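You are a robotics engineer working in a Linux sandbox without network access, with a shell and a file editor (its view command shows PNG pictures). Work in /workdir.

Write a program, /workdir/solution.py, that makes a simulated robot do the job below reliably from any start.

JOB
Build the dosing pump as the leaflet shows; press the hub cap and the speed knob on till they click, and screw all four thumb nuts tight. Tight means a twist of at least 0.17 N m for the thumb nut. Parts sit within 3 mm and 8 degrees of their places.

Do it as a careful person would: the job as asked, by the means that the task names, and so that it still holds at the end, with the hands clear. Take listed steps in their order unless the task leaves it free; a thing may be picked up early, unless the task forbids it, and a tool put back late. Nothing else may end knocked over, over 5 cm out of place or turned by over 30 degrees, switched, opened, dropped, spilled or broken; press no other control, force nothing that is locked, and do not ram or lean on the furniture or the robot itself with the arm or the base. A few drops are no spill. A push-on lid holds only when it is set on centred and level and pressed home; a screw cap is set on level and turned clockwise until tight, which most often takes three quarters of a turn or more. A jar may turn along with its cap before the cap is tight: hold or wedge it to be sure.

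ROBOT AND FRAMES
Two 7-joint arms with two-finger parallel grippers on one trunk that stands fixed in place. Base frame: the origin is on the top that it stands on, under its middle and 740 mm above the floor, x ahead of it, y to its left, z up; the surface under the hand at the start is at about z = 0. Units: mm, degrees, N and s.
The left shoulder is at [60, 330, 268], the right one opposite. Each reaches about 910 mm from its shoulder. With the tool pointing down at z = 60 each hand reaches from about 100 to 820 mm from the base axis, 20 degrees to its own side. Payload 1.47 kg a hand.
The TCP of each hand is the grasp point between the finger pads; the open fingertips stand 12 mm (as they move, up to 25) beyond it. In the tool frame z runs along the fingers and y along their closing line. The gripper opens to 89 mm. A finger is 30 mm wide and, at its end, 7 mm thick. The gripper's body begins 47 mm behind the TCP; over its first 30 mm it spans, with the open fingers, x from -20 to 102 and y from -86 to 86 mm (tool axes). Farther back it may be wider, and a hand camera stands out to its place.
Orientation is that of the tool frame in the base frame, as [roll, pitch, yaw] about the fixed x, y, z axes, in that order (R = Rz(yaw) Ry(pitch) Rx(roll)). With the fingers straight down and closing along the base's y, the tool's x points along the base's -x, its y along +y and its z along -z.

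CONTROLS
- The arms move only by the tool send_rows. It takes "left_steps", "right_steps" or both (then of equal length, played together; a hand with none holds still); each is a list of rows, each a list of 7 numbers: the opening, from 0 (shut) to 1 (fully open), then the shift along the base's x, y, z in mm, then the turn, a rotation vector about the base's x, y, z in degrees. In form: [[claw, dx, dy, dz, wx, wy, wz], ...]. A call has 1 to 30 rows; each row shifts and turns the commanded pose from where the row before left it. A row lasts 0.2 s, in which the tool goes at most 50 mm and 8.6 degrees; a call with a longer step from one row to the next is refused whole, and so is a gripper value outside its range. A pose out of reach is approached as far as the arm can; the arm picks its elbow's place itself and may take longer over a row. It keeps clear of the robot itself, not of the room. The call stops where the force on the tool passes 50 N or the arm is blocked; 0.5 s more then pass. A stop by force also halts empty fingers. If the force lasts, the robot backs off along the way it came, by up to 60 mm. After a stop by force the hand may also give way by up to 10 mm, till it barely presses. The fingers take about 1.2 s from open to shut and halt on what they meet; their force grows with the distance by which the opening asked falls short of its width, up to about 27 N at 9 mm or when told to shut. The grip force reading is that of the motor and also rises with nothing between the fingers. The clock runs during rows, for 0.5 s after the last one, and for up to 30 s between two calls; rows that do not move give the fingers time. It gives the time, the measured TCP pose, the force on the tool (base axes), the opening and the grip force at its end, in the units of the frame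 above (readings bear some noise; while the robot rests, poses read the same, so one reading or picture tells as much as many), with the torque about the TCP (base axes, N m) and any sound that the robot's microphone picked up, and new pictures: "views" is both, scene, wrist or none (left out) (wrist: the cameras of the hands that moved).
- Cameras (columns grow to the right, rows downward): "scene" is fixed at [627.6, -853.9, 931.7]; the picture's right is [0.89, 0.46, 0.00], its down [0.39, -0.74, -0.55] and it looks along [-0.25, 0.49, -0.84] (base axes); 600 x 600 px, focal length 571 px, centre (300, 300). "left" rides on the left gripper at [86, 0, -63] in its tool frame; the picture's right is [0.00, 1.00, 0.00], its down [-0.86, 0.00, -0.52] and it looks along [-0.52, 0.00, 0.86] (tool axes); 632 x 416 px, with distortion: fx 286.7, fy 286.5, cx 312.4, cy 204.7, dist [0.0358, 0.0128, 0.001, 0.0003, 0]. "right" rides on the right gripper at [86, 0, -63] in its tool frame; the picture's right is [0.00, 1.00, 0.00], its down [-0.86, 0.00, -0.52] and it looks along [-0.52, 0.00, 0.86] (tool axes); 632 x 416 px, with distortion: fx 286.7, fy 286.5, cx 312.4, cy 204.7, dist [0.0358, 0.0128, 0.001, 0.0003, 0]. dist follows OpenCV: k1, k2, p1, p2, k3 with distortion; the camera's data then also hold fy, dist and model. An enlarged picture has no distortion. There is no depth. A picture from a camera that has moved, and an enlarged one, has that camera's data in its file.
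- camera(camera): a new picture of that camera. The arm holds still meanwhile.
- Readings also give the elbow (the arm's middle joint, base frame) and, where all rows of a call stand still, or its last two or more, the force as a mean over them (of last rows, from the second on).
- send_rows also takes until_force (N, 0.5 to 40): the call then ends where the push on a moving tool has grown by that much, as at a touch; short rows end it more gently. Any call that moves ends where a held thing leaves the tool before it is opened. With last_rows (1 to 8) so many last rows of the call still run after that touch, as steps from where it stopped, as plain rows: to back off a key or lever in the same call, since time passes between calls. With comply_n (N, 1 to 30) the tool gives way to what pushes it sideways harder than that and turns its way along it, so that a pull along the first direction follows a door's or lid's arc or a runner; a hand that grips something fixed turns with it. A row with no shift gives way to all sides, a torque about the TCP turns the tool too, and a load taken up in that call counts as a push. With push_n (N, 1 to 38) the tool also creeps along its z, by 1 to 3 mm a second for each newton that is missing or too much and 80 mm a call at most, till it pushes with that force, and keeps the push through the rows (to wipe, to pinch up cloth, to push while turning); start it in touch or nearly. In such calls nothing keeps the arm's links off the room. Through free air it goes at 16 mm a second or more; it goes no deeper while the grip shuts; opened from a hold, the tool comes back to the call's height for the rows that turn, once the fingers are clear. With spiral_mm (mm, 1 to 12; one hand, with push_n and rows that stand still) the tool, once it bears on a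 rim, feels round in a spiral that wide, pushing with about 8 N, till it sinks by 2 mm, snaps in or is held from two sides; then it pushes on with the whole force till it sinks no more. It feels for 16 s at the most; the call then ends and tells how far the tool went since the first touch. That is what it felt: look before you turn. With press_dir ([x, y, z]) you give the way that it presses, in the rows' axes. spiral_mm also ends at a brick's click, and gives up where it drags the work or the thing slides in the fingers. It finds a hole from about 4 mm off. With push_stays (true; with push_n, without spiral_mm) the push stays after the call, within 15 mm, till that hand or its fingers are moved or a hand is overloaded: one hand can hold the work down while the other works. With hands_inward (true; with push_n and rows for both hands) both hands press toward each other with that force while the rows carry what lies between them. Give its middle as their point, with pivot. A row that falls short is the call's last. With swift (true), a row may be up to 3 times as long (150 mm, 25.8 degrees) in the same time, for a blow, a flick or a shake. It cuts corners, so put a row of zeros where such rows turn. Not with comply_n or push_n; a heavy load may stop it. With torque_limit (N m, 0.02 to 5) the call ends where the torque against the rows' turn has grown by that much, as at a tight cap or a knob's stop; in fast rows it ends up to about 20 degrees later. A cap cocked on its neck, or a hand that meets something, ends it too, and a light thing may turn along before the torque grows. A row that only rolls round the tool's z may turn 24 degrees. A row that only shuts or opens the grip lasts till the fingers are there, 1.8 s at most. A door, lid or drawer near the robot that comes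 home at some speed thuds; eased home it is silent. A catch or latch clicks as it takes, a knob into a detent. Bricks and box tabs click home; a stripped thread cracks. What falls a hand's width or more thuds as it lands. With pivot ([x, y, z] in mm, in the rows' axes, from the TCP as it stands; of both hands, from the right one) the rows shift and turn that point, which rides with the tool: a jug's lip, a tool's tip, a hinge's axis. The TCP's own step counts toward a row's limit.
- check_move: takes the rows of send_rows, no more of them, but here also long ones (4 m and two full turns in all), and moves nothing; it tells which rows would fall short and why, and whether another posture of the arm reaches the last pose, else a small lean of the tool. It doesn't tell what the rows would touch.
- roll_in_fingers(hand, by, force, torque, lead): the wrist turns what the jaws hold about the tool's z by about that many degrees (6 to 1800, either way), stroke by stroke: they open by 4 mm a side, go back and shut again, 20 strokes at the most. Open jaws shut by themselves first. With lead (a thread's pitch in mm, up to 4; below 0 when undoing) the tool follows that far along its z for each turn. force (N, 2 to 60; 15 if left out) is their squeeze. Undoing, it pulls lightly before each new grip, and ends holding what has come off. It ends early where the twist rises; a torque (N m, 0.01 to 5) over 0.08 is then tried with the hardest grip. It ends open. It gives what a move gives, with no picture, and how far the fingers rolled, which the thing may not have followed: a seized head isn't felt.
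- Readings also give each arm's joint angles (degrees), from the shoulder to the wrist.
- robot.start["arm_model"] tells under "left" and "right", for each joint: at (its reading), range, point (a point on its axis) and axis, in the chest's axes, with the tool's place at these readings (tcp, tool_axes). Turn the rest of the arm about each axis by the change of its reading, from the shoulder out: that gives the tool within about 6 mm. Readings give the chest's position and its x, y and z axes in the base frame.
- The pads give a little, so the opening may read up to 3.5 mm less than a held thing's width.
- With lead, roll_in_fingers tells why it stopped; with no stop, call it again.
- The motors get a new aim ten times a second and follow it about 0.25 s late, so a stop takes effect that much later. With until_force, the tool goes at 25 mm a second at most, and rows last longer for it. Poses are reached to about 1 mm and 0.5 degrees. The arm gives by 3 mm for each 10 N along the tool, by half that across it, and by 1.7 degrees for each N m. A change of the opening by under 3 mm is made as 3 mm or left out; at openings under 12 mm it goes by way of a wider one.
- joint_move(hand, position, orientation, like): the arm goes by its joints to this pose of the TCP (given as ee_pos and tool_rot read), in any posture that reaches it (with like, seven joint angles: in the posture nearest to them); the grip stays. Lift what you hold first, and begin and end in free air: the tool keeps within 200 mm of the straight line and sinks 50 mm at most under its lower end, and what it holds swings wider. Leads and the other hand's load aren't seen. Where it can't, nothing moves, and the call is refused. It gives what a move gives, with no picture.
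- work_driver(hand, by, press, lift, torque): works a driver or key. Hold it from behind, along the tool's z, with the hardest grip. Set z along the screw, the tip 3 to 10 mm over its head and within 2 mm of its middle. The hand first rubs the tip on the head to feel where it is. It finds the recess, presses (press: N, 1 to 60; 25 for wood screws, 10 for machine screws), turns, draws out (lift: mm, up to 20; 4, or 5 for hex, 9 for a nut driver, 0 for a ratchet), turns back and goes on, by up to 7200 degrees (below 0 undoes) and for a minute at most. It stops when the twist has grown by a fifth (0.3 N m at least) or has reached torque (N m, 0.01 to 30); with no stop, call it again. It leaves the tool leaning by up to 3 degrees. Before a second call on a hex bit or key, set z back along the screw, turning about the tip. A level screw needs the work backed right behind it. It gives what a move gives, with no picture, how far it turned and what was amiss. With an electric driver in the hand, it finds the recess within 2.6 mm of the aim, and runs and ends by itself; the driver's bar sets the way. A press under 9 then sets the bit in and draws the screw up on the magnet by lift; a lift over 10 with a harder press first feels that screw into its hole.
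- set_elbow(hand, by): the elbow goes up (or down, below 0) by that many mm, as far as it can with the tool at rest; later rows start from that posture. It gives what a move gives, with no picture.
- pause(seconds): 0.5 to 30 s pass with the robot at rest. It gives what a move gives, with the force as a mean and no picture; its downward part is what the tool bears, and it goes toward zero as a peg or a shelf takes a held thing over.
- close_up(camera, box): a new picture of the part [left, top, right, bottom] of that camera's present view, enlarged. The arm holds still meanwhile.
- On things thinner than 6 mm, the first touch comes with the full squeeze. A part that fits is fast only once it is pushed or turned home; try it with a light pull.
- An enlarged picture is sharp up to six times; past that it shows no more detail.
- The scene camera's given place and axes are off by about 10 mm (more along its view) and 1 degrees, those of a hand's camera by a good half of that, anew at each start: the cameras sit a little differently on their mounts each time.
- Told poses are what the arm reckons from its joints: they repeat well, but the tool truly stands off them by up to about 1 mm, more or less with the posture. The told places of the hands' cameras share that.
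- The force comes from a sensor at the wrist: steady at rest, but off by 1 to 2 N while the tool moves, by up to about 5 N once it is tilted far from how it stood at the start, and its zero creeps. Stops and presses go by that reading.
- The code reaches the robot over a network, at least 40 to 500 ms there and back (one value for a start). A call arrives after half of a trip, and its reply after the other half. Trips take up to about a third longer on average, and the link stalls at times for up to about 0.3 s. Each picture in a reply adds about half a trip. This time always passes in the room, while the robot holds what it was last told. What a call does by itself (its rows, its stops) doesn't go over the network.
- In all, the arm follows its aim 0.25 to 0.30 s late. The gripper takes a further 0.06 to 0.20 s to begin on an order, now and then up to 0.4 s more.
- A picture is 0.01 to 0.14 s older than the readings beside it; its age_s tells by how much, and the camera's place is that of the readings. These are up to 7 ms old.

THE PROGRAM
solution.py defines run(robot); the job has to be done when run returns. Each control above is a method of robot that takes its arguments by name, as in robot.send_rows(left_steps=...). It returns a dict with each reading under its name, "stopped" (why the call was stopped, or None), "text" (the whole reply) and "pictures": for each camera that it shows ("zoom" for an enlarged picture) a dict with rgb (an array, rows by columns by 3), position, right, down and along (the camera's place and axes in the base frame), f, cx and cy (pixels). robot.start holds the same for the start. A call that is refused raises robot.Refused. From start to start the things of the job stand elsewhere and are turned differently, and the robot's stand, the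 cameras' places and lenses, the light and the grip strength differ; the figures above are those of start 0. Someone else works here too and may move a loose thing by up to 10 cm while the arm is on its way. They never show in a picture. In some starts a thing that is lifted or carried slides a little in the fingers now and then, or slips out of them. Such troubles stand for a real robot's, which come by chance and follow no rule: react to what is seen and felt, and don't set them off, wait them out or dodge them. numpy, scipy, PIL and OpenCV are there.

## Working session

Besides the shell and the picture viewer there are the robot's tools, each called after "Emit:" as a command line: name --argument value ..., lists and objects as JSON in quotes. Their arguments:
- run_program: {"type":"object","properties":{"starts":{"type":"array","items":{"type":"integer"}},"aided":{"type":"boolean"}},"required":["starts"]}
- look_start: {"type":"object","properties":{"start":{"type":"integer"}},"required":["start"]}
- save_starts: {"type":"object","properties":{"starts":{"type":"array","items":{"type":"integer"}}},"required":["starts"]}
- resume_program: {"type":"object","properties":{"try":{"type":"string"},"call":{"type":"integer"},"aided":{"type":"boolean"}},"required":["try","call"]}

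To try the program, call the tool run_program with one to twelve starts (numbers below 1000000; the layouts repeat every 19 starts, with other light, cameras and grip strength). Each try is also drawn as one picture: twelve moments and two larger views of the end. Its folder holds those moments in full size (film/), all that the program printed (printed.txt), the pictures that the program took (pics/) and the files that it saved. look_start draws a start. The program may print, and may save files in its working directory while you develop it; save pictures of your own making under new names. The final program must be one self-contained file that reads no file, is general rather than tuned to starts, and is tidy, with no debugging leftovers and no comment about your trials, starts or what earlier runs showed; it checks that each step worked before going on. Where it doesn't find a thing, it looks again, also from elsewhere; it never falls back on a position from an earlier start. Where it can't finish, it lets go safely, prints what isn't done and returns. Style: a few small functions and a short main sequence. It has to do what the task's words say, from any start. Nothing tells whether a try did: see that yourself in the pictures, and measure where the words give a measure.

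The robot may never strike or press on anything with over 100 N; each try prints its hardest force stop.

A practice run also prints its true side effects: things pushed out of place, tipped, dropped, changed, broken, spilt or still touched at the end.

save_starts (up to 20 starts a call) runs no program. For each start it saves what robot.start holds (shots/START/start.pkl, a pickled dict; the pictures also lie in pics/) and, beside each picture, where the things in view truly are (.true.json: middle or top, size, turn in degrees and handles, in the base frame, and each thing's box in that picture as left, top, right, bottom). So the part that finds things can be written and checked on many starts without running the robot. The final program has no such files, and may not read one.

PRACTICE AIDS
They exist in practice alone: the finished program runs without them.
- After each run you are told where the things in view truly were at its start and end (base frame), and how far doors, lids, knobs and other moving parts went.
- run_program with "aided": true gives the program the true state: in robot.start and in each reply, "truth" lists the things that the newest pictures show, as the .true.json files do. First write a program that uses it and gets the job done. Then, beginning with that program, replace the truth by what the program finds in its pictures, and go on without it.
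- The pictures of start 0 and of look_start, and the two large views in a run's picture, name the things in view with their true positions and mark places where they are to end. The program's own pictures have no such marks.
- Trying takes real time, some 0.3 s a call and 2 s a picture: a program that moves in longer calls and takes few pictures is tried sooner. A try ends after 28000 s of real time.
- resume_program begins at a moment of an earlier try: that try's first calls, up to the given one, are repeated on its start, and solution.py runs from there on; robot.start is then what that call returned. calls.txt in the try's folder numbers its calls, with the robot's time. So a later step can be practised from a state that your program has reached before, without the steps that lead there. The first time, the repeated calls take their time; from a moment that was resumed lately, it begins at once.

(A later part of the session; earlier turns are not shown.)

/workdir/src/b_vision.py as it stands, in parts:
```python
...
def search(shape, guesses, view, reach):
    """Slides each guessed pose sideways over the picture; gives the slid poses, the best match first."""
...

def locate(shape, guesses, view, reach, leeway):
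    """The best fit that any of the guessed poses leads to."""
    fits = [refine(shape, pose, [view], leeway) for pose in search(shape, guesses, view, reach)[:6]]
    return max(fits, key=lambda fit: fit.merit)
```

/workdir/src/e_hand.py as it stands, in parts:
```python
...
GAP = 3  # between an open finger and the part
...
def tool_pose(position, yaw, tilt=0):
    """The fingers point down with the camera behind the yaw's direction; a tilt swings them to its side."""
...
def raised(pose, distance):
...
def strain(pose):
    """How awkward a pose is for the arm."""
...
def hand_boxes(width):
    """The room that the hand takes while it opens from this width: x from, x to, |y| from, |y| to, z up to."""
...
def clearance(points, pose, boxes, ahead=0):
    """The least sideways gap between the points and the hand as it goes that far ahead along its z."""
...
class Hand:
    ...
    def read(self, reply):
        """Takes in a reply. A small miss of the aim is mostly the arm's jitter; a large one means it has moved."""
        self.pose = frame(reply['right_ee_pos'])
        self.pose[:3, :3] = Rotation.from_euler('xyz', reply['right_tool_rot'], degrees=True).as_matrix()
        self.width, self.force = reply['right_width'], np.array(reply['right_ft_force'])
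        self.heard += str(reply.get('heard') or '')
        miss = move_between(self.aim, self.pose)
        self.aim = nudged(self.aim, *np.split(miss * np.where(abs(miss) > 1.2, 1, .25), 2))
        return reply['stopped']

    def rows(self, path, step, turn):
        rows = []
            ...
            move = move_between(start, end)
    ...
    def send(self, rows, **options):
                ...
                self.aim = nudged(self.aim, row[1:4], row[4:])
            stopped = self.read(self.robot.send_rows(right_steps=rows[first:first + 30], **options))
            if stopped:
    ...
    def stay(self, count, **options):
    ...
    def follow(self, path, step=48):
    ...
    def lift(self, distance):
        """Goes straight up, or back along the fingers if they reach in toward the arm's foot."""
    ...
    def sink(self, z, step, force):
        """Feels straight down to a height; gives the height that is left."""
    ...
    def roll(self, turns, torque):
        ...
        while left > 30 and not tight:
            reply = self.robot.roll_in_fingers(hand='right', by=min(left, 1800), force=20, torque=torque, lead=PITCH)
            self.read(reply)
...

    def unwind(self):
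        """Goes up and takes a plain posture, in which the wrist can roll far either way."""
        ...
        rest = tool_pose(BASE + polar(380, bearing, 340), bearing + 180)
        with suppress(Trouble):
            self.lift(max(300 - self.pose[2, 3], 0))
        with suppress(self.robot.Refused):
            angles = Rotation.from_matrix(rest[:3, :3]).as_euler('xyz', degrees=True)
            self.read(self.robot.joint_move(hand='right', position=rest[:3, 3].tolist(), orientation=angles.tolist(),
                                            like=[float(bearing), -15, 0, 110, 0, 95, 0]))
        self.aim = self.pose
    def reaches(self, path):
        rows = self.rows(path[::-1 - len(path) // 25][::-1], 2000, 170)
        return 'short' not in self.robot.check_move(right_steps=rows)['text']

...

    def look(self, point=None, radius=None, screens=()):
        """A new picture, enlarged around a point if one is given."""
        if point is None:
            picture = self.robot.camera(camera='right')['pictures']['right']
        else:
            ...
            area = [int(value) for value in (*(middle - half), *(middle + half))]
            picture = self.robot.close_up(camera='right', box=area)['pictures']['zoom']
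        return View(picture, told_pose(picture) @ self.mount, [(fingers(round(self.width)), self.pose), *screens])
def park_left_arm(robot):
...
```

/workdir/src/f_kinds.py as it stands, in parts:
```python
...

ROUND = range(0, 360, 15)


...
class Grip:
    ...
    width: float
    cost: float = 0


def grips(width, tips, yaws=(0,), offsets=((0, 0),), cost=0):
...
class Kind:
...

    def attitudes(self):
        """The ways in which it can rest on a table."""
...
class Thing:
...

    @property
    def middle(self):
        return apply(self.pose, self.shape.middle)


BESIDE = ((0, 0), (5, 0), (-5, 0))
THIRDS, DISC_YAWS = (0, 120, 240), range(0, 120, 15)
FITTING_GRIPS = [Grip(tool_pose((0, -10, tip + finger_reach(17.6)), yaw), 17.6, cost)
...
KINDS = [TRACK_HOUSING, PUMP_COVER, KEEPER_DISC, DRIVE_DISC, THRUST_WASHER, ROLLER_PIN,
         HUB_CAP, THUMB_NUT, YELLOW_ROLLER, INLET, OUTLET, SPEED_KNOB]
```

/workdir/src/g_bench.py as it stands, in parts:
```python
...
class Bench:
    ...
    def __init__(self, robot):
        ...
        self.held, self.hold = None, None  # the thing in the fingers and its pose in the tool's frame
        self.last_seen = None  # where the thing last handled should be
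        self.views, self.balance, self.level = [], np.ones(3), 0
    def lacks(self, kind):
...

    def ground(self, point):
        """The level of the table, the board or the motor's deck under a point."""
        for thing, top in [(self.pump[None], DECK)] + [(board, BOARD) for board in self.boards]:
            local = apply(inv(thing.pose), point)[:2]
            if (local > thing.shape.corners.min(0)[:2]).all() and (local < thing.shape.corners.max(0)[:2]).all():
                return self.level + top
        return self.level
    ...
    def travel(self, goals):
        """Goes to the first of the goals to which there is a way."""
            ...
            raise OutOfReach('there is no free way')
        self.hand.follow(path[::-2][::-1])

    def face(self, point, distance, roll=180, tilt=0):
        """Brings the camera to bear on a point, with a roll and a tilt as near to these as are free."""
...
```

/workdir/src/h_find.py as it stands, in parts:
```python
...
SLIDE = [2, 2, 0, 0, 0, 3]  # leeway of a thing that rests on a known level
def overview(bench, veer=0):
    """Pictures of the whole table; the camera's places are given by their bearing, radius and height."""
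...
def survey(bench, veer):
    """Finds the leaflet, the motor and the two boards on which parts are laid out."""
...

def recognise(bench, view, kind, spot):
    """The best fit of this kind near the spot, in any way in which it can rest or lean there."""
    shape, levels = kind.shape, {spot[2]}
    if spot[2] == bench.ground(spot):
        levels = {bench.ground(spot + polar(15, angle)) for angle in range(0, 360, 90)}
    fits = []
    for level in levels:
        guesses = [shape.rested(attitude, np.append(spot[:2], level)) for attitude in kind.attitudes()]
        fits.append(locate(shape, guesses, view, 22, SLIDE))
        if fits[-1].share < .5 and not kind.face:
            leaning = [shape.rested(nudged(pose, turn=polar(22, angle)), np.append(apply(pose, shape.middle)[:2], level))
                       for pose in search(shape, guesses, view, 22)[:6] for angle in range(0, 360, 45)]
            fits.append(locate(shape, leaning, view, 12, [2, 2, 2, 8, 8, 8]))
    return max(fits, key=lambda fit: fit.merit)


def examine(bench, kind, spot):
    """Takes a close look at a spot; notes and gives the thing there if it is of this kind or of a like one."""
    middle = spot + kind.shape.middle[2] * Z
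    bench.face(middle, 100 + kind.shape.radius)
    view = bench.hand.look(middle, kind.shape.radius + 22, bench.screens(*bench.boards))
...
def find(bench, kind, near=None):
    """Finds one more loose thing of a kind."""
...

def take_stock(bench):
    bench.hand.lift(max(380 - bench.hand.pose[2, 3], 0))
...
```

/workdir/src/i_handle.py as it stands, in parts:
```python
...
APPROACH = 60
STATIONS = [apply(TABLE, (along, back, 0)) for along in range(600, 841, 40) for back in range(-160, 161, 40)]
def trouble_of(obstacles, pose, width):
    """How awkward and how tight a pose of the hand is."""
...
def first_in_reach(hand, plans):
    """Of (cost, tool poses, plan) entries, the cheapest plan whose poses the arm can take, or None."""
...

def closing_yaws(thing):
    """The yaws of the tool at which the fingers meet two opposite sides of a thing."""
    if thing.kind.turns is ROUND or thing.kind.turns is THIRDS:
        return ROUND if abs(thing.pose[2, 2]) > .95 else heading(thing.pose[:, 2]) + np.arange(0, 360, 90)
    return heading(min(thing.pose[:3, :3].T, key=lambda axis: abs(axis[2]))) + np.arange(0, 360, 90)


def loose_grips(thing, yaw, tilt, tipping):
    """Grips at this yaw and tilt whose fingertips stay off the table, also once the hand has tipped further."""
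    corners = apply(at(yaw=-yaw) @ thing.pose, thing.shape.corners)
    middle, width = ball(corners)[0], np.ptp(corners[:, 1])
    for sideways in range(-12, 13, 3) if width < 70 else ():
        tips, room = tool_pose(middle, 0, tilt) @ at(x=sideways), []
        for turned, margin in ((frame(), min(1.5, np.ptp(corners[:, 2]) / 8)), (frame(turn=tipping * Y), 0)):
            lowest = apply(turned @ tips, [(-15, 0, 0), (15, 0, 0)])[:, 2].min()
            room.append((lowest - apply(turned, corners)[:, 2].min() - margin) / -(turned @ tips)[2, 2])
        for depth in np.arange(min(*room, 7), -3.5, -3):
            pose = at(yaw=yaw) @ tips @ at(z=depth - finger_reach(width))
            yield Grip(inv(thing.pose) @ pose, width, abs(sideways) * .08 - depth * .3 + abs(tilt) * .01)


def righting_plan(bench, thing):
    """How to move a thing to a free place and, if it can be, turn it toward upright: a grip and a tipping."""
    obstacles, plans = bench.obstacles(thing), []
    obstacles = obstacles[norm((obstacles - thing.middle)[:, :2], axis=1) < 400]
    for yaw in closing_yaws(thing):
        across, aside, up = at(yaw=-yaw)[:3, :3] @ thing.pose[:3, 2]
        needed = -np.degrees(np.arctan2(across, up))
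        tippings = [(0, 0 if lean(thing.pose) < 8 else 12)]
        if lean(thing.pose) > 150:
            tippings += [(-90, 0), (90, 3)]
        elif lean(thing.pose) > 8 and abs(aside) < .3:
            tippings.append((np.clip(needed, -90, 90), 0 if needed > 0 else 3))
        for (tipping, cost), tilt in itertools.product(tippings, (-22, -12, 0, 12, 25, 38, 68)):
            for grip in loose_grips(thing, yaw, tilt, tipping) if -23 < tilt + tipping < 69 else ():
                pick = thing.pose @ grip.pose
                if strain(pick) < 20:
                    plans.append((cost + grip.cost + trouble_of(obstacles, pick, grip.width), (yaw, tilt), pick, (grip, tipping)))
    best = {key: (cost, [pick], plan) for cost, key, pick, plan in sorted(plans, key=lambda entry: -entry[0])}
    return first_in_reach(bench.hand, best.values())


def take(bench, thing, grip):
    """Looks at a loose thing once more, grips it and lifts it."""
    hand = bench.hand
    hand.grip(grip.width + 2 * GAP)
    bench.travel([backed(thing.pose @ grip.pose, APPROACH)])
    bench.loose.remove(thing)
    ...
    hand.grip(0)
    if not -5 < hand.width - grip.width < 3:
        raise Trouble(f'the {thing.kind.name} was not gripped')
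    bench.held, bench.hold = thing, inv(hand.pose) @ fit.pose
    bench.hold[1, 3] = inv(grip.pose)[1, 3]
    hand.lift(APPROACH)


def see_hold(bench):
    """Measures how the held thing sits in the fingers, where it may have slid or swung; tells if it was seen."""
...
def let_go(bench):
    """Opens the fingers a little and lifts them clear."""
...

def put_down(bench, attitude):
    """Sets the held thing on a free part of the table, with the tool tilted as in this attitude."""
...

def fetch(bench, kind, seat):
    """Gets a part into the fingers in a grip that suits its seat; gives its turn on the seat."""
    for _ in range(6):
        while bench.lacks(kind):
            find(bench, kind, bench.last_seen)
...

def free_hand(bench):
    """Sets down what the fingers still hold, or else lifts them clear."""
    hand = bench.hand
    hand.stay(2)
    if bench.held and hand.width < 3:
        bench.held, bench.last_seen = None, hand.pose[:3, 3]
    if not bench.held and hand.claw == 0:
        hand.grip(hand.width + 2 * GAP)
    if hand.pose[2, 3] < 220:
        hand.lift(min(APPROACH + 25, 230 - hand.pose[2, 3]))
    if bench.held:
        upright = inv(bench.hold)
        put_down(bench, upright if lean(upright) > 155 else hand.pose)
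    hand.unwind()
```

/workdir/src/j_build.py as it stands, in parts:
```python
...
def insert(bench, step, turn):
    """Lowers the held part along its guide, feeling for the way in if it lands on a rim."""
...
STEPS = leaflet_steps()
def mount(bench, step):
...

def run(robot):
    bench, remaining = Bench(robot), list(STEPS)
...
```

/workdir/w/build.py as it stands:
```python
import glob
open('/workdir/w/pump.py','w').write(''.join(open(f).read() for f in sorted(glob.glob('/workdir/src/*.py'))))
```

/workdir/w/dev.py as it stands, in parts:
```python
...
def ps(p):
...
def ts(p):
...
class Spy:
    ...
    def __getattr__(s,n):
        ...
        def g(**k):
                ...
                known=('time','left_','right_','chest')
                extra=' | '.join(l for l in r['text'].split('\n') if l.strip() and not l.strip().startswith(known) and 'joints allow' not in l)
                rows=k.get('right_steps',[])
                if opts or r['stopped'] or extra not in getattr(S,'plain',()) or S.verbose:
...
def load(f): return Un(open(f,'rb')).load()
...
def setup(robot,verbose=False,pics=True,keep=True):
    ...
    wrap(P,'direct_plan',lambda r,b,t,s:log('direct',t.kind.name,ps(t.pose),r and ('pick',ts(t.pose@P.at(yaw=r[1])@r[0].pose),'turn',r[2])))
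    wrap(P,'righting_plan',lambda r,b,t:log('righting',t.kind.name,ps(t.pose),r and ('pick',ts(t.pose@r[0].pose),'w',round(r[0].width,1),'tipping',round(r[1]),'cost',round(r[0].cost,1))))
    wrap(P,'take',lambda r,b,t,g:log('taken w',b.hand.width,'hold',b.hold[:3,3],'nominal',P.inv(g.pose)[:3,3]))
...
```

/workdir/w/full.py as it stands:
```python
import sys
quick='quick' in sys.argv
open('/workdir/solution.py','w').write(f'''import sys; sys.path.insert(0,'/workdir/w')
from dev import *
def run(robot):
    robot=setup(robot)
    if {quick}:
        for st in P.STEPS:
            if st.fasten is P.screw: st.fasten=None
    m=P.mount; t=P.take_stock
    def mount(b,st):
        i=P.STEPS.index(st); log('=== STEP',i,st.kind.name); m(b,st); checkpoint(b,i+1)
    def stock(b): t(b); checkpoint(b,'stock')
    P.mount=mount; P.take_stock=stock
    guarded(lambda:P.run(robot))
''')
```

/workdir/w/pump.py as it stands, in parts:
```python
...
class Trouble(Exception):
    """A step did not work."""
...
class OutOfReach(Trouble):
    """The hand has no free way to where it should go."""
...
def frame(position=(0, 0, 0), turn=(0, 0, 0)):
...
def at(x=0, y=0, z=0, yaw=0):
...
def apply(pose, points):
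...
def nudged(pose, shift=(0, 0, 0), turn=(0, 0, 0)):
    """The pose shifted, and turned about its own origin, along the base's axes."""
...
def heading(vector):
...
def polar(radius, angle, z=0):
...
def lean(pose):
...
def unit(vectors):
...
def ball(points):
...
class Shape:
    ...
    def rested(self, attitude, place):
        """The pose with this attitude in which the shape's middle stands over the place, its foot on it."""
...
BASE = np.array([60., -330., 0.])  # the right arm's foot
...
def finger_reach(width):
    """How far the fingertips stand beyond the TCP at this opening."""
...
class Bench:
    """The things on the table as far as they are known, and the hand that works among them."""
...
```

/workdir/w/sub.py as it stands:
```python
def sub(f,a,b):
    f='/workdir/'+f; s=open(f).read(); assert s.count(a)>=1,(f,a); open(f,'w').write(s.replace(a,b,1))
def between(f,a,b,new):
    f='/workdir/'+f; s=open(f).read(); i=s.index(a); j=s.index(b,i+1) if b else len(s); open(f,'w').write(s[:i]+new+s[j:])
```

```bash
cd /workdir && python3 - <<'E'
import sys; sys.path.insert(0,'w')
from sub import *
# hand: joints, elbow
sub('src/e_hand.py',"self.width, self.force = reply['right_width'], np.array(reply['right_ft_force'])",
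    "self.width, self.force, self.joints = (reply[f'right_{name}'] for name in ('width', 'ft_force', 'joint angles'))")
sub('src/e_hand.py','''    def unwind(self):''','''    def raise_elbow(self):
        if abs(self.joints[2]) > 25:
            with suppress(self.robot.Refused):
                self.read(self.robot.set_elbow(hand='right', by=100))

    def unwind(self):''')
sub('src/g_bench.py','''        self.hand.follow(path[::-2][::-1])
''','''        self.hand.follow(path[::-2][::-1])
        self.hand.raise_elbow()
''')
between('src/g_bench.py','    def ground(','    def look(','''    def ground(self, point):
        """The level of the table, a board or the pump under a point."""
        points = self.obstacles(*self.room, *self.loose)
        return points[norm((points - point)[:, :2], axis=1) < 7, 2].max(initial=self.level)

''')
sub('src/g_bench.py',"        self.last_seen = None","        self.rest = None  # the attitude in which the held thing can be set down\n        self.last_seen = None")
sub('src/f_kinds.py',"    cost: float = 0\n","    cost: float = 0\n    tipping: float = 0  # how far the hand tilts on before it sets the part down again\n")
between('src/h_find.py','def recognise(','def examine(','''def recognise(bench, view, kind, spot):
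    """The best fit of this kind near the spot, in any way in which it can rest or lean there."""
    shape, fits = kind.shape, []
    levels = {round(bench.ground(spot + polar(15, angle)), 1) for angle in range(0, 360, 90)}
    if kind.stand and max(levels) > bench.level + 1:
        levels.add(bench.level + kind.stand)
    for level in levels:
        guesses = [shape.rested(attitude, np.append(spot[:2], level)) for attitude in kind.attitudes()]
        fits.append(locate(shape, guesses, view, 22, SLIDE))
    best = max(fits, key=lambda fit: fit.merit)
    if best.share > .6 or kind.face:
        return best
    foot = np.append(apply(best.pose, shape.middle)[:2], shape.foot(best.pose))
    likely = search(shape, [shape.rested(attitude, foot) for attitude in kind.attitudes()], view, 12)[:14]
    leaning = [shape.rested(nudged(pose, turn=polar(22, angle)), foot) for pose in likely for angle in range(0, 360, 45)]
    other = locate(shape, leaning, view, 12, [2, 2, 2, 8, 8, 8], 16)
    return other if other.merit > 1.05 * best.merit else best


''')
sub('src/b_vision.py','def locate(shape, guesses, view, reach, leeway):','def locate(shape, guesses, view, reach, leeway, tries=6):')
sub('src/b_vision.py','view, reach)[:6]]','view, reach)[:tries]]')
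between('src/h_find.py','def take_stock(',None,'''def find_parts(bench):
    """Notes where all loose parts lie; one that doesn't show is looked for again when its turn comes."""
    for kind in KINDS:
        with suppress(Lost):
            while bench.lacks(kind):
                find(bench, kind)


def take_stock(bench):
    bench.hand.lift(max(380 - bench.hand.pose[2, 3], 0))
    for veer in (0, 15, -15):
        try:
            survey(bench, veer)
            return find_parts(bench)
        except Trouble as trouble:
            print(f'Looking again, since {trouble}.')
            bench.hand.unwind()
    raise Trouble('the table could not be made out')
''')
between('src/i_handle.py','def loose_grips(','def take(','''def loose_grips(thing, yaw, tilt, tipping):
    """Firm grips at this yaw and tilt whose fingertips stay off the table, also once the hand has tipped further."""
    points = apply(at(yaw=-yaw) @ thing.pose, np.vstack([thing.shape.corners, thing.shape.points]))
    middle, width = ball(points)[0], np.ptp(points[:, 1])
    contacts = [points[abs(points[:, 1] - side) < .7] for side in (points[:, 1].min(), points[:, 1].max())]
    for sideways in range(-14, 15, 2) if width < 70 else ():
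        tips, room = tool_pose(middle, 0, tilt) @ at(x=sideways), []
        for turned, margin in ((frame(), min(1.5, np.ptp(points[:, 2]) / 8)), (frame(turn=tipping * Y), 0)):
            lowest = apply(turned @ tips, [(-15, 0, 0), (15, 0, 0)])[:, 2].min()
            room.append((lowest - apply(turned, points)[:, 2].min() - margin) / -(turned @ tips)[2, 2])
        for depth in min(*room, 8) - np.arange(0, 9, 2):
            under = [apply(inv(tips), side) for side in contacts]
            bite = min(np.percentile(np.minimum(15 - abs(side[:, 0]), depth - side[:, 2]), 85) for side in under)
            if bite > 2:
                pose = at(yaw=yaw) @ tips @ at(z=depth - finger_reach(width))
                yield Grip(inv(thing.pose) @ pose, width, 20 / bite + abs(sideways) * .05 + abs(tilt) * .01, tipping)


def tippings(thing, yaw):
    """The tilts about the fingers' closing line that may bring a thing toward upright, with their costs."""
    across, aside, up = at(yaw=-yaw)[:3, :3] @ thing.pose[:3, 2]
    needed = -np.degrees(np.arctan2(across, up))
    if lean(thing.pose) < 8:
        return [(0, 0)]
    if lean(thing.pose) > 150:
        return [(0, 12), (-90, 0), (90, 3)]
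    return [(0, 12)] + [(np.clip(needed, -90, 90), 0 if needed > 0 else 3)] * int(abs(aside) < .3)


def righting_plan(bench, thing):
    """A grip in which a thing can be moved to a free place and, if it can be, tipped toward upright. Or None."""
    obstacles, best = bench.obstacles(thing), {}
    obstacles = obstacles[norm((obstacles - thing.middle)[:, :2], axis=1) < 400]
    for yaw in closing_yaws(thing):
        for (tipping, extra), tilt in itertools.product(tippings(thing, yaw), (-33, -22, -12, 0, 12, 25, 38, 57, 68)):
            for grip in loose_grips(thing, yaw, tilt, tipping) if -34 < tilt + tipping < 69 else ():
                pick = thing.pose @ grip.pose
                least = best.get((yaw, tilt), [np.inf])[0]
                if extra + grip.cost + strain(pick) < min(least, 40):
                    plan = extra + grip.cost + trouble_of(obstacles, pick, grip.width), [pick], grip
                    best[yaw, tilt] = plan if plan[0] <= least else best[yaw, tilt]
    return first_in_reach(bench.hand, best.values())


''')
sub('src/i_handle.py','''    bench.hold[1, 3] = inv(grip.pose)[1, 3]
''','''    bench.hold[1, 3] = inv(grip.pose)[1, 3]
    bench.rest = hand.pose @ frame(turn=grip.tipping * Y) @ bench.hold
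''')
between('src/i_handle.py','def put_down(','def fetch(','''def put_down(bench):
    """Sets the held thing on a free part of the table."""
    hand, shape, obstacles, plans = bench.hand, bench.held.shape, bench.obstacles(), []
    rooms = [(min(norm((obstacles - place)[:, :2], axis=1).min() - shape.radius, 75), place) for place in STATIONS]
    for room, place in sorted(rooms, key=lambda entry: -entry[0])[:16]:
        for roll in range(120, 241, 30):
            yaw = heading(place - BASE) + roll + 90 - heading((bench.rest @ inv(bench.hold))[:, 1])
            rest = shape.rested(at(yaw=yaw) @ bench.rest, place + bench.level * Z)
            pose = rest @ inv(bench.hold)
            cost = trouble_of(obstacles, raised(pose, 3), hand.width) + abs(norm(place - BASE) - 480) / 60 - room / 10
            plans.append((cost, [pose], (pose, rest)))
    pose, rest = first_in_reach(hand, plans) or (None, None)
    if pose is None:
        raise OutOfReach('there is no free place')
    bench.travel([raised(pose, APPROACH)])
    see_hold(bench)
    if clearance(obstacles, raised(rest @ inv(bench.hold), 3), hand_boxes(hand.width)) > 0:
        pose = rest @ inv(bench.hold)
    pose = raised(pose, bench.level - shape.foot(pose @ bench.hold))
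    hand.follow([raised(pose, 14)], 25)
    hand.sink(pose[2, 3] - 3, 1.5, 3)
    let_go(bench)


def rearrange(bench, things):
    """Moves one of these tipped or hemmed-in things to a free place, or else a neighbour that is in the way."""
    gaps = {other: min(norm(other.middle - thing.middle) for thing in things) - other.shape.radius for other in bench.loose}
    for thing in sorted((other for other in bench.loose if gaps[other] < 70), key=lambda other: (other not in things, gaps[other])):
        grip = righting_plan(bench, thing)
        if grip:
            take(bench, thing, grip)
            put_down(bench)
            return find(bench, thing.kind, bench.last_seen)
    raise OutOfReach(f'the {things[0].kind.name} cannot be gripped where it lies')


''')
between('src/i_handle.py','def free_hand(',None,'''def free_hand(bench):
    """Lifts the fingers clear, and sets down what they still hold."""
    hand = bench.hand
    hand.stay(2)
    if bench.held and hand.width < 3:
        bench.held, bench.last_seen = None, hand.pose[:3, 3]
    if not bench.held and hand.claw == 0:
        hand.grip(hand.width + 2 * GAP)
    if hand.pose[2, 3] < 220:
        hand.lift(min(APPROACH + 25, 230 - hand.pose[2, 3]))
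    hand.unwind()
    if bench.held:
        put_down(bench)
''')
sub('src/j_build.py','''                free_hand(bench)
            return task''','''                free_hand(bench)
            if attempt == 3:
                bench.loose = []
                overview(bench)
                find_parts(bench)
            return task''')
sub('w/dev.py',"r and ('pick',ts(t.pose@r[0].pose),'w',round(r[0].width,1),'tipping',round(r[1]),'cost',round(r[0].cost,1))","r and ('pick',ts(t.pose@r.pose),'w',round(r.width,1),'tipping',round(r.tipping),'cost',round(r.cost,1))")
E
python3 w/build.py
cat > w/t_plan.py <<'E'
import sys,time; sys.path.insert(0,'/workdir/w')
from dev import *
def show(hand,plans):
    for c,poses,g in sorted(plans,key=lambda e:e[0])[:4]:
        print('     ',round(c,1),ts(poses[0]),'w',round(g.width,1),'tip',round(g.tipping),'gcost',round(g.cost,1))
P.first_in_reach=show
for r in sys.argv[1:]:
    b,_,_=load(f'/workdir/runs/{r}/cp_stock.pkl')
    for t in b.loose:
        if P.lean(t.pose)>5 or P.norm((t.middle-P.BASE)[:2])<170:
            t0=time.time(); print(r,t.kind.name,ps(t.pose)); P.righting_plan(b,t); print('   time',round(time.time()-t0,1))
E
python3 w/t_plan.py 023_start20 023_start29 023_start30 023_start31
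```

```text
023_start20 hub cap (77.4,-163.7,12.6 y-0.3 l180.0)
      8.3 (58.8,-163.7,24.4 roll31 tilt68.0 wr325) w 22.0 tip -90 gcost 5.8
      8.5 (59.4,-168.5,24.4 roll33 tilt68.0 wr284) w 22.0 tip -90 gcost 6.1
      9.5 (63.9,-160.0,30.0 roll227 tilt-22.0 wr225) w 22.0 tip 90 gcost 6.2
      9.7 (59.4,-158.8,24.4 roll27 tilt68.0 wr363) w 22.0 tip -90 gcost 6.4
   time 6.0
023_start20 roller (358.6,-79.3,8.6 y132.0 l90.0)
      15.0 (366.0,-72.6,30.2 roll92 tilt-0.0 wr400) w 20.0 tip 0 gcost 1.9
      15.0 (366.0,-72.6,30.2 roll272 tilt-0.0 wr400) w 20.0 tip 0 gcost 1.9
      15.2 (369.2,-76.1,30.8 roll101 tilt-12.0 wr408) w 20.0 tip 0 gcost 2.2
      15.2 (362.9,-69.2,30.8 roll262 tilt-12.0 wr403) w 20.0 tip 0 gcost 2.2
   time 1.2
023_start20 speed knob (102.6,-209.6,-0.4 y0.1 l0.0)
      2.8 (106.7,-208.5,29.8 roll151 tilt-22.0 wr216) w 28.0 tip 0 gcost 2.4
      2.9 (103.7,-205.5,29.8 roll182 tilt-22.0 wr244) w 28.0 tip 0 gcost 2.4
      3.0 (108.2,-206.4,29.8 roll159 tilt-22.0 wr231) w 28.0 tip 0 gcost 2.5
      3.0 (104.8,-205.9,29.8 roll175 tilt-22.0 wr243) w 28.0 tip 0 gcost 2.4
   time 6.7
023_start29 hub cap (196.4,-388.0,0.0 y0.0 l0.0)
      3.2 (200.5,-390.4,29.2 roll175 tilt-12.0 wr215) w 22.0 tip 0 gcost 3.0
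      3.5 (201.0,-389.2,29.2 roll186 tilt-12.0 wr215) w 22.0 tip 0 gcost 3.0
      3.6 (199.8,-391.4,29.2 roll165 tilt-12.0 wr212) w 22.0 tip 0 gcost 3.0
      3.8 (196.6,-389.0,30.4 roll150 tilt-22.0 wr236) w 22.0 tip 0 gcost 3.6
   time 4.6
023_start29 roller (139.2,-263.3,9.0 y127.7 l90.0)
      8.2 (157.6,-249.1,31.3 roll179 tilt-22.0 wr239) w 18.0 tip 90 gcost 6.9
      9.1 (160.1,-247.1,30.8 roll179 tilt-33.0 wr293) w 18.0 tip 90 gcost 7.4
      17.6 (154.3,-266.5,30.8 roll146 tilt-33.0 wr205) w 20.0 tip 0 gcost 3.0
      19.0 (152.7,-264.5,30.6 roll329 tilt38.0 wr221) w 20.0 tip 0 gcost 3.3
   time 1.3
023_start29 roller (124.6,-224.9,0.0 y0.1 l0.0)
      3.2 (126.9,-222.6,34.1 roll173 tilt-22.0 wr237) w 18.0 tip 0 gcost 2.6
      3.4 (126.1,-224.0,30.4 roll165 tilt-22.0 wr230) w 18.0 tip 0 gcost 2.2
      3.6 (124.9,-224.8,32.3 roll157 tilt-22.0 wr219) w 18.0 tip 0 gcost 2.6
      3.6 (126.2,-222.1,34.1 roll181 tilt-22.0 wr239) w 18.0 tip 0 gcost 2.6
   time 9.9
023_start30 thumb nut (631.1,-693.5,13.1 y16.7 l90.0)
      15.3 (638.5,-718.4,30.9 roll146 tilt-22.0 wr787) w 25.0 tip 90 gcost 4.2
      16.4 (633.4,-701.2,38.2 roll230 tilt-0.0 wr683) w 16.0 tip 0 gcost 4.1
      16.6 (637.4,-714.6,30.1 roll140 tilt-0.0 wr694) w 25.0 tip 0 gcost 3.3
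      17.2 (636.3,-710.9,32.6 roll137 tilt12.0 wr644) w 25.0 tip 0 gcost 3.8
   time 1.1
023_start30 roller (103.1,-210.1,0.6 y-0.1 l0.0)
      2.7 (106.9,-209.1,31.0 roll151 tilt-22.0 wr216) w 18.0 tip 0 gcost 2.0
      3.0 (103.5,-208.4,31.0 roll183 tilt-22.0 wr241) w 18.0 tip 0 gcost 2.2
      3.1 (95.6,-205.8,31.3 roll213 tilt-33.0 wr232) w 18.0 tip 0 gcost 2.5
      3.1 (103.1,-208.3,31.0 roll190 tilt-22.0 wr238) w 18.0 tip 0 gcost 2.2
   time 8.4
023_start30 roller (198.9,-341.0,0.6 y-0.3 l0.0)
      2.6 (198.9,-347.3,31.3 roll142 tilt-33.0 wr228) w 18.0 tip 0 gcost 2.4
      2.7 (200.5,-347.0,31.3 roll149 tilt-33.0 wr253) w 18.0 tip 0 gcost 2.4
      2.7 (201.0,-348.9,31.0 roll142 tilt-22.0 wr213) w 18.0 tip 0 gcost 2.1
      3.2 (201.9,-346.2,31.0 roll150 tilt-22.0 wr228) w 18.0 tip 0 gcost 2.0
   time 10.0
023_start30 outlet fitting (548.8,-664.1,10.7 y61.8 l82.7)
      31.6 (558.4,-684.4,24.5 roll311 tilt68.0 wr758) w 31.4 tip 0 gcost 6.6
      32.5 (559.3,-681.1,29.0 roll309 tilt57.0 wr739) w 31.4 tip 0 gcost 10.0
      inf (561.8,-671.0,30.5 roll110 tilt-0.0 wr607) w 31.4 tip 0 gcost 7.7
      inf (562.2,-669.5,31.0 roll104 tilt12.0 wr588) w 31.4 tip 0 gcost 9.2
   time 0.4
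023_start31 roller (72.9,-2.4,9.3 y44.7 l90.0)
      16.8 (88.3,-1.3,31.0 roll153 tilt-33.0 wr467) w 20.0 tip 0 gcost 3.0
      21.0 (87.9,-1.7,30.9 roll337 tilt57.0 wr546) w 20.0 tip 0 gcost 4.5
      21.2 (85.4,-15.1,28.7 roll281 tilt57.0 wr244) w 18.0 tip 0 gcost 6.6
      26.3 (95.3,5.7,30.7 roll150 tilt-22.0 wr430) w 20.0 tip 0 gcost 10.3
   time 1.3
023_start31 roller (48.8,-206.4,0.3 y-0.0 l0.0)
      2.2 (43.5,-203.3,30.7 roll208 tilt-22.0 wr215) w 18.0 tip 0 gcost 2.0
      2.2 (53.1,-202.1,30.7 roll154 tilt-22.0 wr220) w 18.0 tip 0 gcost 2.0
      2.3 (44.5,-202.1,30.7 roll200 tilt-22.0 wr228) w 18.0 tip 0 gcost 2.0
      2.3 (51.8,-201.1,30.7 roll162 tilt-22.0 wr231) w 18.0 tip 0 gcost 2.0
   time 7.4
023_start31 inlet fitting (761.2,-507.3,9.1 y-39.8 l90.0)
      15.1 (769.0,-517.4,28.6 roll153 tilt12.0 wr677) w 38.2 tip 0 gcost 2.8
      15.9 (766.5,-515.3,30.1 roll150 tilt25.0 wr618) w 38.2 tip 0 gcost 3.5
      16.3 (768.4,-521.3,30.7 roll255 tilt25.0 wr690) w 29.0 tip 0 gcost 3.3
      16.5 (769.2,-520.4,30.5 roll74 tilt-22.0 wr695) w 29.0 tip 0 gcost 3.2
   time 0.7
```

```bash
cd /workdir && python3 - <<'E'
import sys; sys.path.insert(0,'w')
from sub import *
between('src/i_handle.py','def closing_yaws(','def tippings(','''def closing_yaws(thing):
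    """The yaws of the tool at which the fingers meet two opposite sides of a thing, or nearly; with their costs."""
    if thing.kind.round and abs(thing.pose[2, 2]) > .95:
        return [(yaw, 0) for yaw in ROUND]
    along = thing.pose[:, 2] if thing.kind.round else min(thing.pose[:3, :3].T, key=lambda axis: abs(axis[2]))
    return [(heading(along) + yaw + skew, abs(skew) / 2) for yaw in range(0, 360, 90) for skew in (0, -20, 20)]


def squared(thing, yaw):
    """The pose of a thing once the closing fingers have turned it flat against their pads."""
    closing = thing.pose[:3, :3].T @ polar(1, yaw + 90)
    sides = [X, Y, Z] if not thing.kind.round else [unit(closing * (1, 1, 0)), Z]
    side = max(sides, key=lambda axis: abs(axis @ closing))
    turn = np.degrees(np.arcsin(np.cross(side * np.sign(side @ closing), closing)))
    return thing.pose @ frame(thing.shape.middle, turn) @ frame(-thing.shape.middle)


def loose_grips(thing, yaw, tilt, tipping):
    """Firm grips at this yaw and tilt whose fingertips stay off the table, also once the hand has tipped further."""
    gripped = squared(thing, yaw)
    corners = apply(at(yaw=-yaw) @ thing.pose, thing.shape.corners)
    points = apply(at(yaw=-yaw) @ gripped, thing.shape.points)
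    middle, width, reach = ball(corners)[0], np.ptp(corners[:, 1]), finger_reach(np.ptp(points[:, 1]))
    contacts = [points[abs(points[:, 1] - side) < .7] for side in (points[:, 1].min(), points[:, 1].max())]
    for sideways in range(-14, 15, 2) if width < 70 else ():
        tips, room = tool_pose(middle, 0, tilt) @ at(x=sideways), []
        for turned, margin in ((frame(), min(1.5, np.ptp(corners[:, 2]) / 8)), (frame(turn=tipping * Y), 0)):
            lowest = apply(turned @ tips, [(-15, 0, 0), (15, 0, 0)])[:, 2].min()
            room.append((lowest - apply(turned, corners)[:, 2].min() - margin) / -(turned @ tips)[2, 2])
        under = [apply(inv(tips), side) for side in contacts]
        bites = [min(np.quantile(np.minimum(15 - abs(side[:, 0]), depth - side[:, 2]), .85) for side in under)
                 for depth in min(*room, 8) - np.arange(0, 9, 2)]
        for depth, bite in zip(min(*room, 8) - np.arange(0, 9, 2), bites):
            if bite > 2:
                pose = at(yaw=yaw) @ tips @ at(z=depth - reach)
                cost = 20 / bite + abs(sideways) * .05 + abs(tilt) * .01
                yield Grip(inv(thing.pose) @ pose, width, cost, tipping, inv(pose) @ gripped)


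''')
sub('src/i_handle.py','''        bites = [min(np.quantile(np.minimum(15 - abs(side[:, 0]), depth - side[:, 2]), .85) for side in under)
                 for depth in min(*room, 8) - np.arange(0, 9, 2)]
        for depth, bite in zip(min(*room, 8) - np.arange(0, 9, 2), bites):
''','''        for depth in min(*room, 8) - np.arange(0, 7, 2):
            bites = [np.sort(np.minimum(15 - abs(side[:, 0]), depth - side[:, 2])) for side in under]
            bite = min(side[int(.85 * len(side))] for side in bites)
''')
sub('src/i_handle.py','''    for yaw in closing_yaws(thing):
        for (tipping, extra), tilt in''','''    for yaw, skew_cost in closing_yaws(thing):
        for (tipping, tipping_cost), tilt in''')
sub('src/i_handle.py','''                pick = thing.pose @ grip.pose
                least = best.get((yaw, tilt), [np.inf])[0]
                if extra + grip.cost + strain(pick) < min(least, 40):
                    plan = extra + grip.cost + trouble_of(obstacles, pick, grip.width), [pick], grip
                    best[yaw, tilt] = plan if plan[0] <= least else best[yaw, tilt]
''','''                pick, cost = thing.pose @ grip.pose, skew_cost + tipping_cost + grip.cost
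                least = best.get((yaw, tilt), [40])[0]
                if cost + strain(pick) < least and (cost := cost + trouble_of(obstacles, pick, grip.width)) < least:
                    best[yaw, tilt] = cost, [pick], grip
''')
sub('src/f_kinds.py',"sets the part down again\n","sets the part down again\n    hold: np.ndarray = None  # the part's pose in the tool's frame, if the fingers turn it as they close\n")
sub('src/f_kinds.py',"    def attitudes(self):","    @property\n    def round(self):\n        return self.turns in (ROUND, THIRDS)\n\n    def attitudes(self):")
sub('src/f_kinds.py',"ROUND = range(0, 360, 15)\n","ROUND, THIRDS = range(0, 360, 15), range(0, 360, 120)\n")
sub('src/f_kinds.py',"THIRDS, DISC_YAWS = (0, 120, 240), range(0, 120, 15)","DISC_YAWS = range(0, 120, 15)")
between('src/i_handle.py',"    if not -5 < hand.width","    hand.lift(APPROACH)","""    if not .65 * grip.width < hand.width < grip.width + 3:
        raise Trouble(f'the {thing.kind.name} was not gripped')
    hold = inv(grip.pose) if grip.hold is None else grip.hold
    miss = (inv(hand.pose) @ fit.pose @ grip.pose)[:3, 3] * (1, 0, 1)
    bench.held, bench.hold = thing, frame(miss) @ hold
    bench.rest = hand.pose @ frame(turn=grip.tipping * Y) @ hold
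""")
E
python3 w/build.py; python3 --version; python3 w/t_plan.py 023_start20 023_start29 023_start30 023_start31 | grep -v "^      [23]\.[0-9] "
```

```text
Python 3.13.15
023_start20 hub cap (77.4,-163.7,12.6 y-0.3 l180.0)
      8.6 (59.4,-168.5,24.4 roll33 tilt68.0 wr284) w 22.0 tip -90 gcost 6.3
      8.7 (58.8,-163.7,24.4 roll31 tilt68.0 wr325) w 22.0 tip -90 gcost 6.2
      9.7 (59.4,-158.8,24.4 roll27 tilt68.0 wr363) w 22.0 tip -90 gcost 6.3
      9.8 (63.9,-160.0,30.0 roll227 tilt-22.0 wr225) w 22.0 tip 90 gcost 6.5
   time 3.2
023_start20 roller (358.6,-79.3,8.6 y132.0 l90.0)
      15.1 (366.0,-72.6,30.2 roll92 tilt-0.0 wr400) w 20.0 tip 0 gcost 2.0
      15.1 (366.0,-72.6,30.2 roll272 tilt-0.0 wr400) w 20.0 tip 0 gcost 2.0
      15.2 (369.2,-76.1,30.8 roll101 tilt-12.0 wr408) w 20.0 tip 0 gcost 2.2
      15.2 (362.9,-69.2,30.8 roll262 tilt-12.0 wr403) w 20.0 tip 0 gcost 2.2
   time 2.6
023_start20 speed knob (102.6,-209.6,-0.4 y0.1 l0.0)
   time 4.3
023_start29 hub cap (196.4,-388.0,0.0 y0.0 l0.0)
   time 2.6
023_start29 roller (139.2,-263.3,9.0 y127.7 l90.0)
      8.4 (157.6,-249.1,31.3 roll179 tilt-22.0 wr239) w 18.0 tip 90 gcost 7.1
      9.4 (160.1,-247.1,30.8 roll179 tilt-33.0 wr293) w 18.0 tip 90 gcost 7.8
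      17.6 (154.3,-266.5,30.8 roll146 tilt-33.0 wr205) w 20.0 tip 0 gcost 3.0
      19.0 (151.2,-262.5,30.6 roll329 tilt38.0 wr219) w 20.0 tip 0 gcost 3.4
   time 2.5
023_start29 roller (124.6,-224.9,0.0 y0.1 l0.0)
   time 7.0
023_start30 thumb nut (631.1,-693.5,13.1 y16.7 l90.0)
      15.3 (638.5,-718.4,30.9 roll146 tilt-22.0 wr787) w 25.0 tip 90 gcost 4.2
      16.7 (637.4,-714.6,30.1 roll140 tilt-0.0 wr694) w 25.0 tip 0 gcost 3.4
      17.2 (636.3,-710.9,32.6 roll137 tilt12.0 wr644) w 25.0 tip 0 gcost 3.8
      17.7 (634.9,-706.4,34.4 roll132 tilt25.0 wr596) w 25.0 tip 0 gcost 4.2
   time 1.9
023_start30 roller (103.1,-210.1,0.6 y-0.1 l0.0)
   time 5.4
023_start30 roller (198.9,-341.0,0.6 y-0.3 l0.0)
   time 7.0
023_start30 outlet fitting (548.8,-664.1,10.7 y61.8 l82.7)
      15.5 (562.1,-669.8,37.0 roll115 tilt-12.0 wr630) w 31.4 tip 0 gcost 3.2
      15.9 (559.4,-680.5,32.1 roll124 tilt-33.0 wr686) w 31.4 tip 0 gcost 3.6
      16.0 (562.1,-669.8,37.0 roll295 tilt12.0 wr630) w 31.4 tip 0 gcost 3.2
      16.1 (559.8,-678.9,33.7 roll120 tilt-22.0 wr658) w 31.4 tip 0 gcost 3.9
   time 2.3
023_start31 roller (72.9,-2.4,9.3 y44.7 l90.0)
      16.9 (88.3,-1.3,31.0 roll153 tilt-33.0 wr467) w 20.0 tip 0 gcost 3.0
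      21.0 (85.4,-15.1,28.7 roll281 tilt57.0 wr244) w 18.0 tip 0 gcost 6.4
      21.0 (87.9,-1.7,30.9 roll337 tilt57.0 wr546) w 20.0 tip 0 gcost 4.6
      26.5 (95.3,5.7,30.7 roll150 tilt-22.0 wr430) w 20.0 tip 0 gcost 10.5
   time 2.6
023_start31 roller (48.8,-206.4,0.3 y-0.0 l0.0)
   time 4.5
023_start31 inlet fitting (761.2,-507.3,9.1 y-39.8 l90.0)
      15.1 (769.0,-517.4,28.6 roll153 tilt12.0 wr677) w 38.2 tip 0 gcost 2.8
      15.9 (768.1,-516.7,30.1 roll150 tilt25.0 wr620) w 38.2 tip 0 gcost 3.6
      16.3 (768.4,-521.3,30.7 roll255 tilt25.0 wr690) w 29.0 tip 0 gcost 3.3
      16.4 (769.2,-520.4,30.5 roll74 tilt-22.0 wr695) w 29.0 tip 0 gcost 3.2
   time 1.0
```

```bash
cd /workdir && python3 - <<'E'
import sys; sys.path.insert(0,'w')
from sub import *
sub('src/i_handle.py','for _ in range(6):\n        while bench.lacks','for _ in range(8):\n        while bench.lacks')
between('src/j_build.py','def run(robot):',None,'''def give_up(bench):
    """Empties the hand, at a free place if there is a way to one, or else gently on what is below it."""
    with suppress(Trouble):
        free_hand(bench)
    if bench.held:
        with suppress(Trouble):
            bench.hand.sink(bench.level, 4, 4)
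            let_go(bench)


def run(robot):
    bench, remaining = Bench(robot), list(STEPS)
    try:
        park_left_arm(robot)
        take_stock(bench)
        while remaining:
            mount(bench, remaining[0])
            remaining.pop(0)
        print('The pump is built.')
    except Trouble as trouble:
        print(f'Stopped, since {trouble}. Not done:', ', '.join(step.kind.name for step in remaining))
        give_up(bench)
    bench.hand.unwind()
''')
sub('src/e_hand.py','''    def rows(self, path''','''    def call(self, control, **arguments):
        try:
            return getattr(self.robot, control)(**arguments)
        except self.robot.Refused as refusal:
            raise Trouble(f'the robot refused a move: {refusal}') from refusal

    def rows(self, path''')
sub('src/e_hand.py',"self.robot.send_rows(right_steps=rows[first:first + 30], **options)","self.call('send_rows', right_steps=rows[first:first + 30], **options)")
sub('src/e_hand.py',"self.robot.roll_in_fingers(hand='right',","self.call('roll_in_fingers', hand='right',")
sub('src/e_hand.py',"""            with suppress(self.robot.Refused):
                self.read(self.robot.set_elbow(hand='right', by=100))""","""            with suppress(Trouble):
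                self.read(self.call('set_elbow', hand='right', by=100))""")
sub('src/e_hand.py',"""        with suppress(self.robot.Refused):
            angles""","""        with suppress(Trouble):
            angles""")
sub('src/e_hand.py',"""self.read(self.robot.joint_move(hand='right', position=rest[:3, 3].tolist(), orientation=angles.tolist(),
                                            like=""","""self.read(self.call('joint_move', hand='right', position=rest[:3, 3].tolist(), orientation=angles.tolist(),
                                like=""")
sub('src/e_hand.py',"self.robot.check_move(right_steps=rows)","self.call('check_move', right_steps=rows)")
sub('src/e_hand.py',"self.robot.camera(camera='right')","self.call('camera', camera='right')")
sub('src/e_hand.py',"self.robot.close_up(camera='right', box=area)","self.call('close_up', camera='right', box=area)")
sub('w/dev.py',"extra=' | '.join(l for l in r['text'].split('\\n') if l.strip() and not l.strip().startswith(known) and 'joints allow' not in l)","extra=' | '.join(l for l in r['text'].split('\\n') if l.strip() and not l.strip().startswith(known) and 'joints allow' not in l).replace('right hand out of reach, approached as far as the arm can','OOR')")
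E
python3 w/build.py; python3 w/full.py quick; df -h /workdir | tail -1; du -sh runs/023_start30 runs; du -sh runs/023_start30/pics
```

```text
/dev/vda        252G  3.2G   79G   4% /
234M	runs/023_start30
1.4G	runs
52M	runs/023_start30/pics
```

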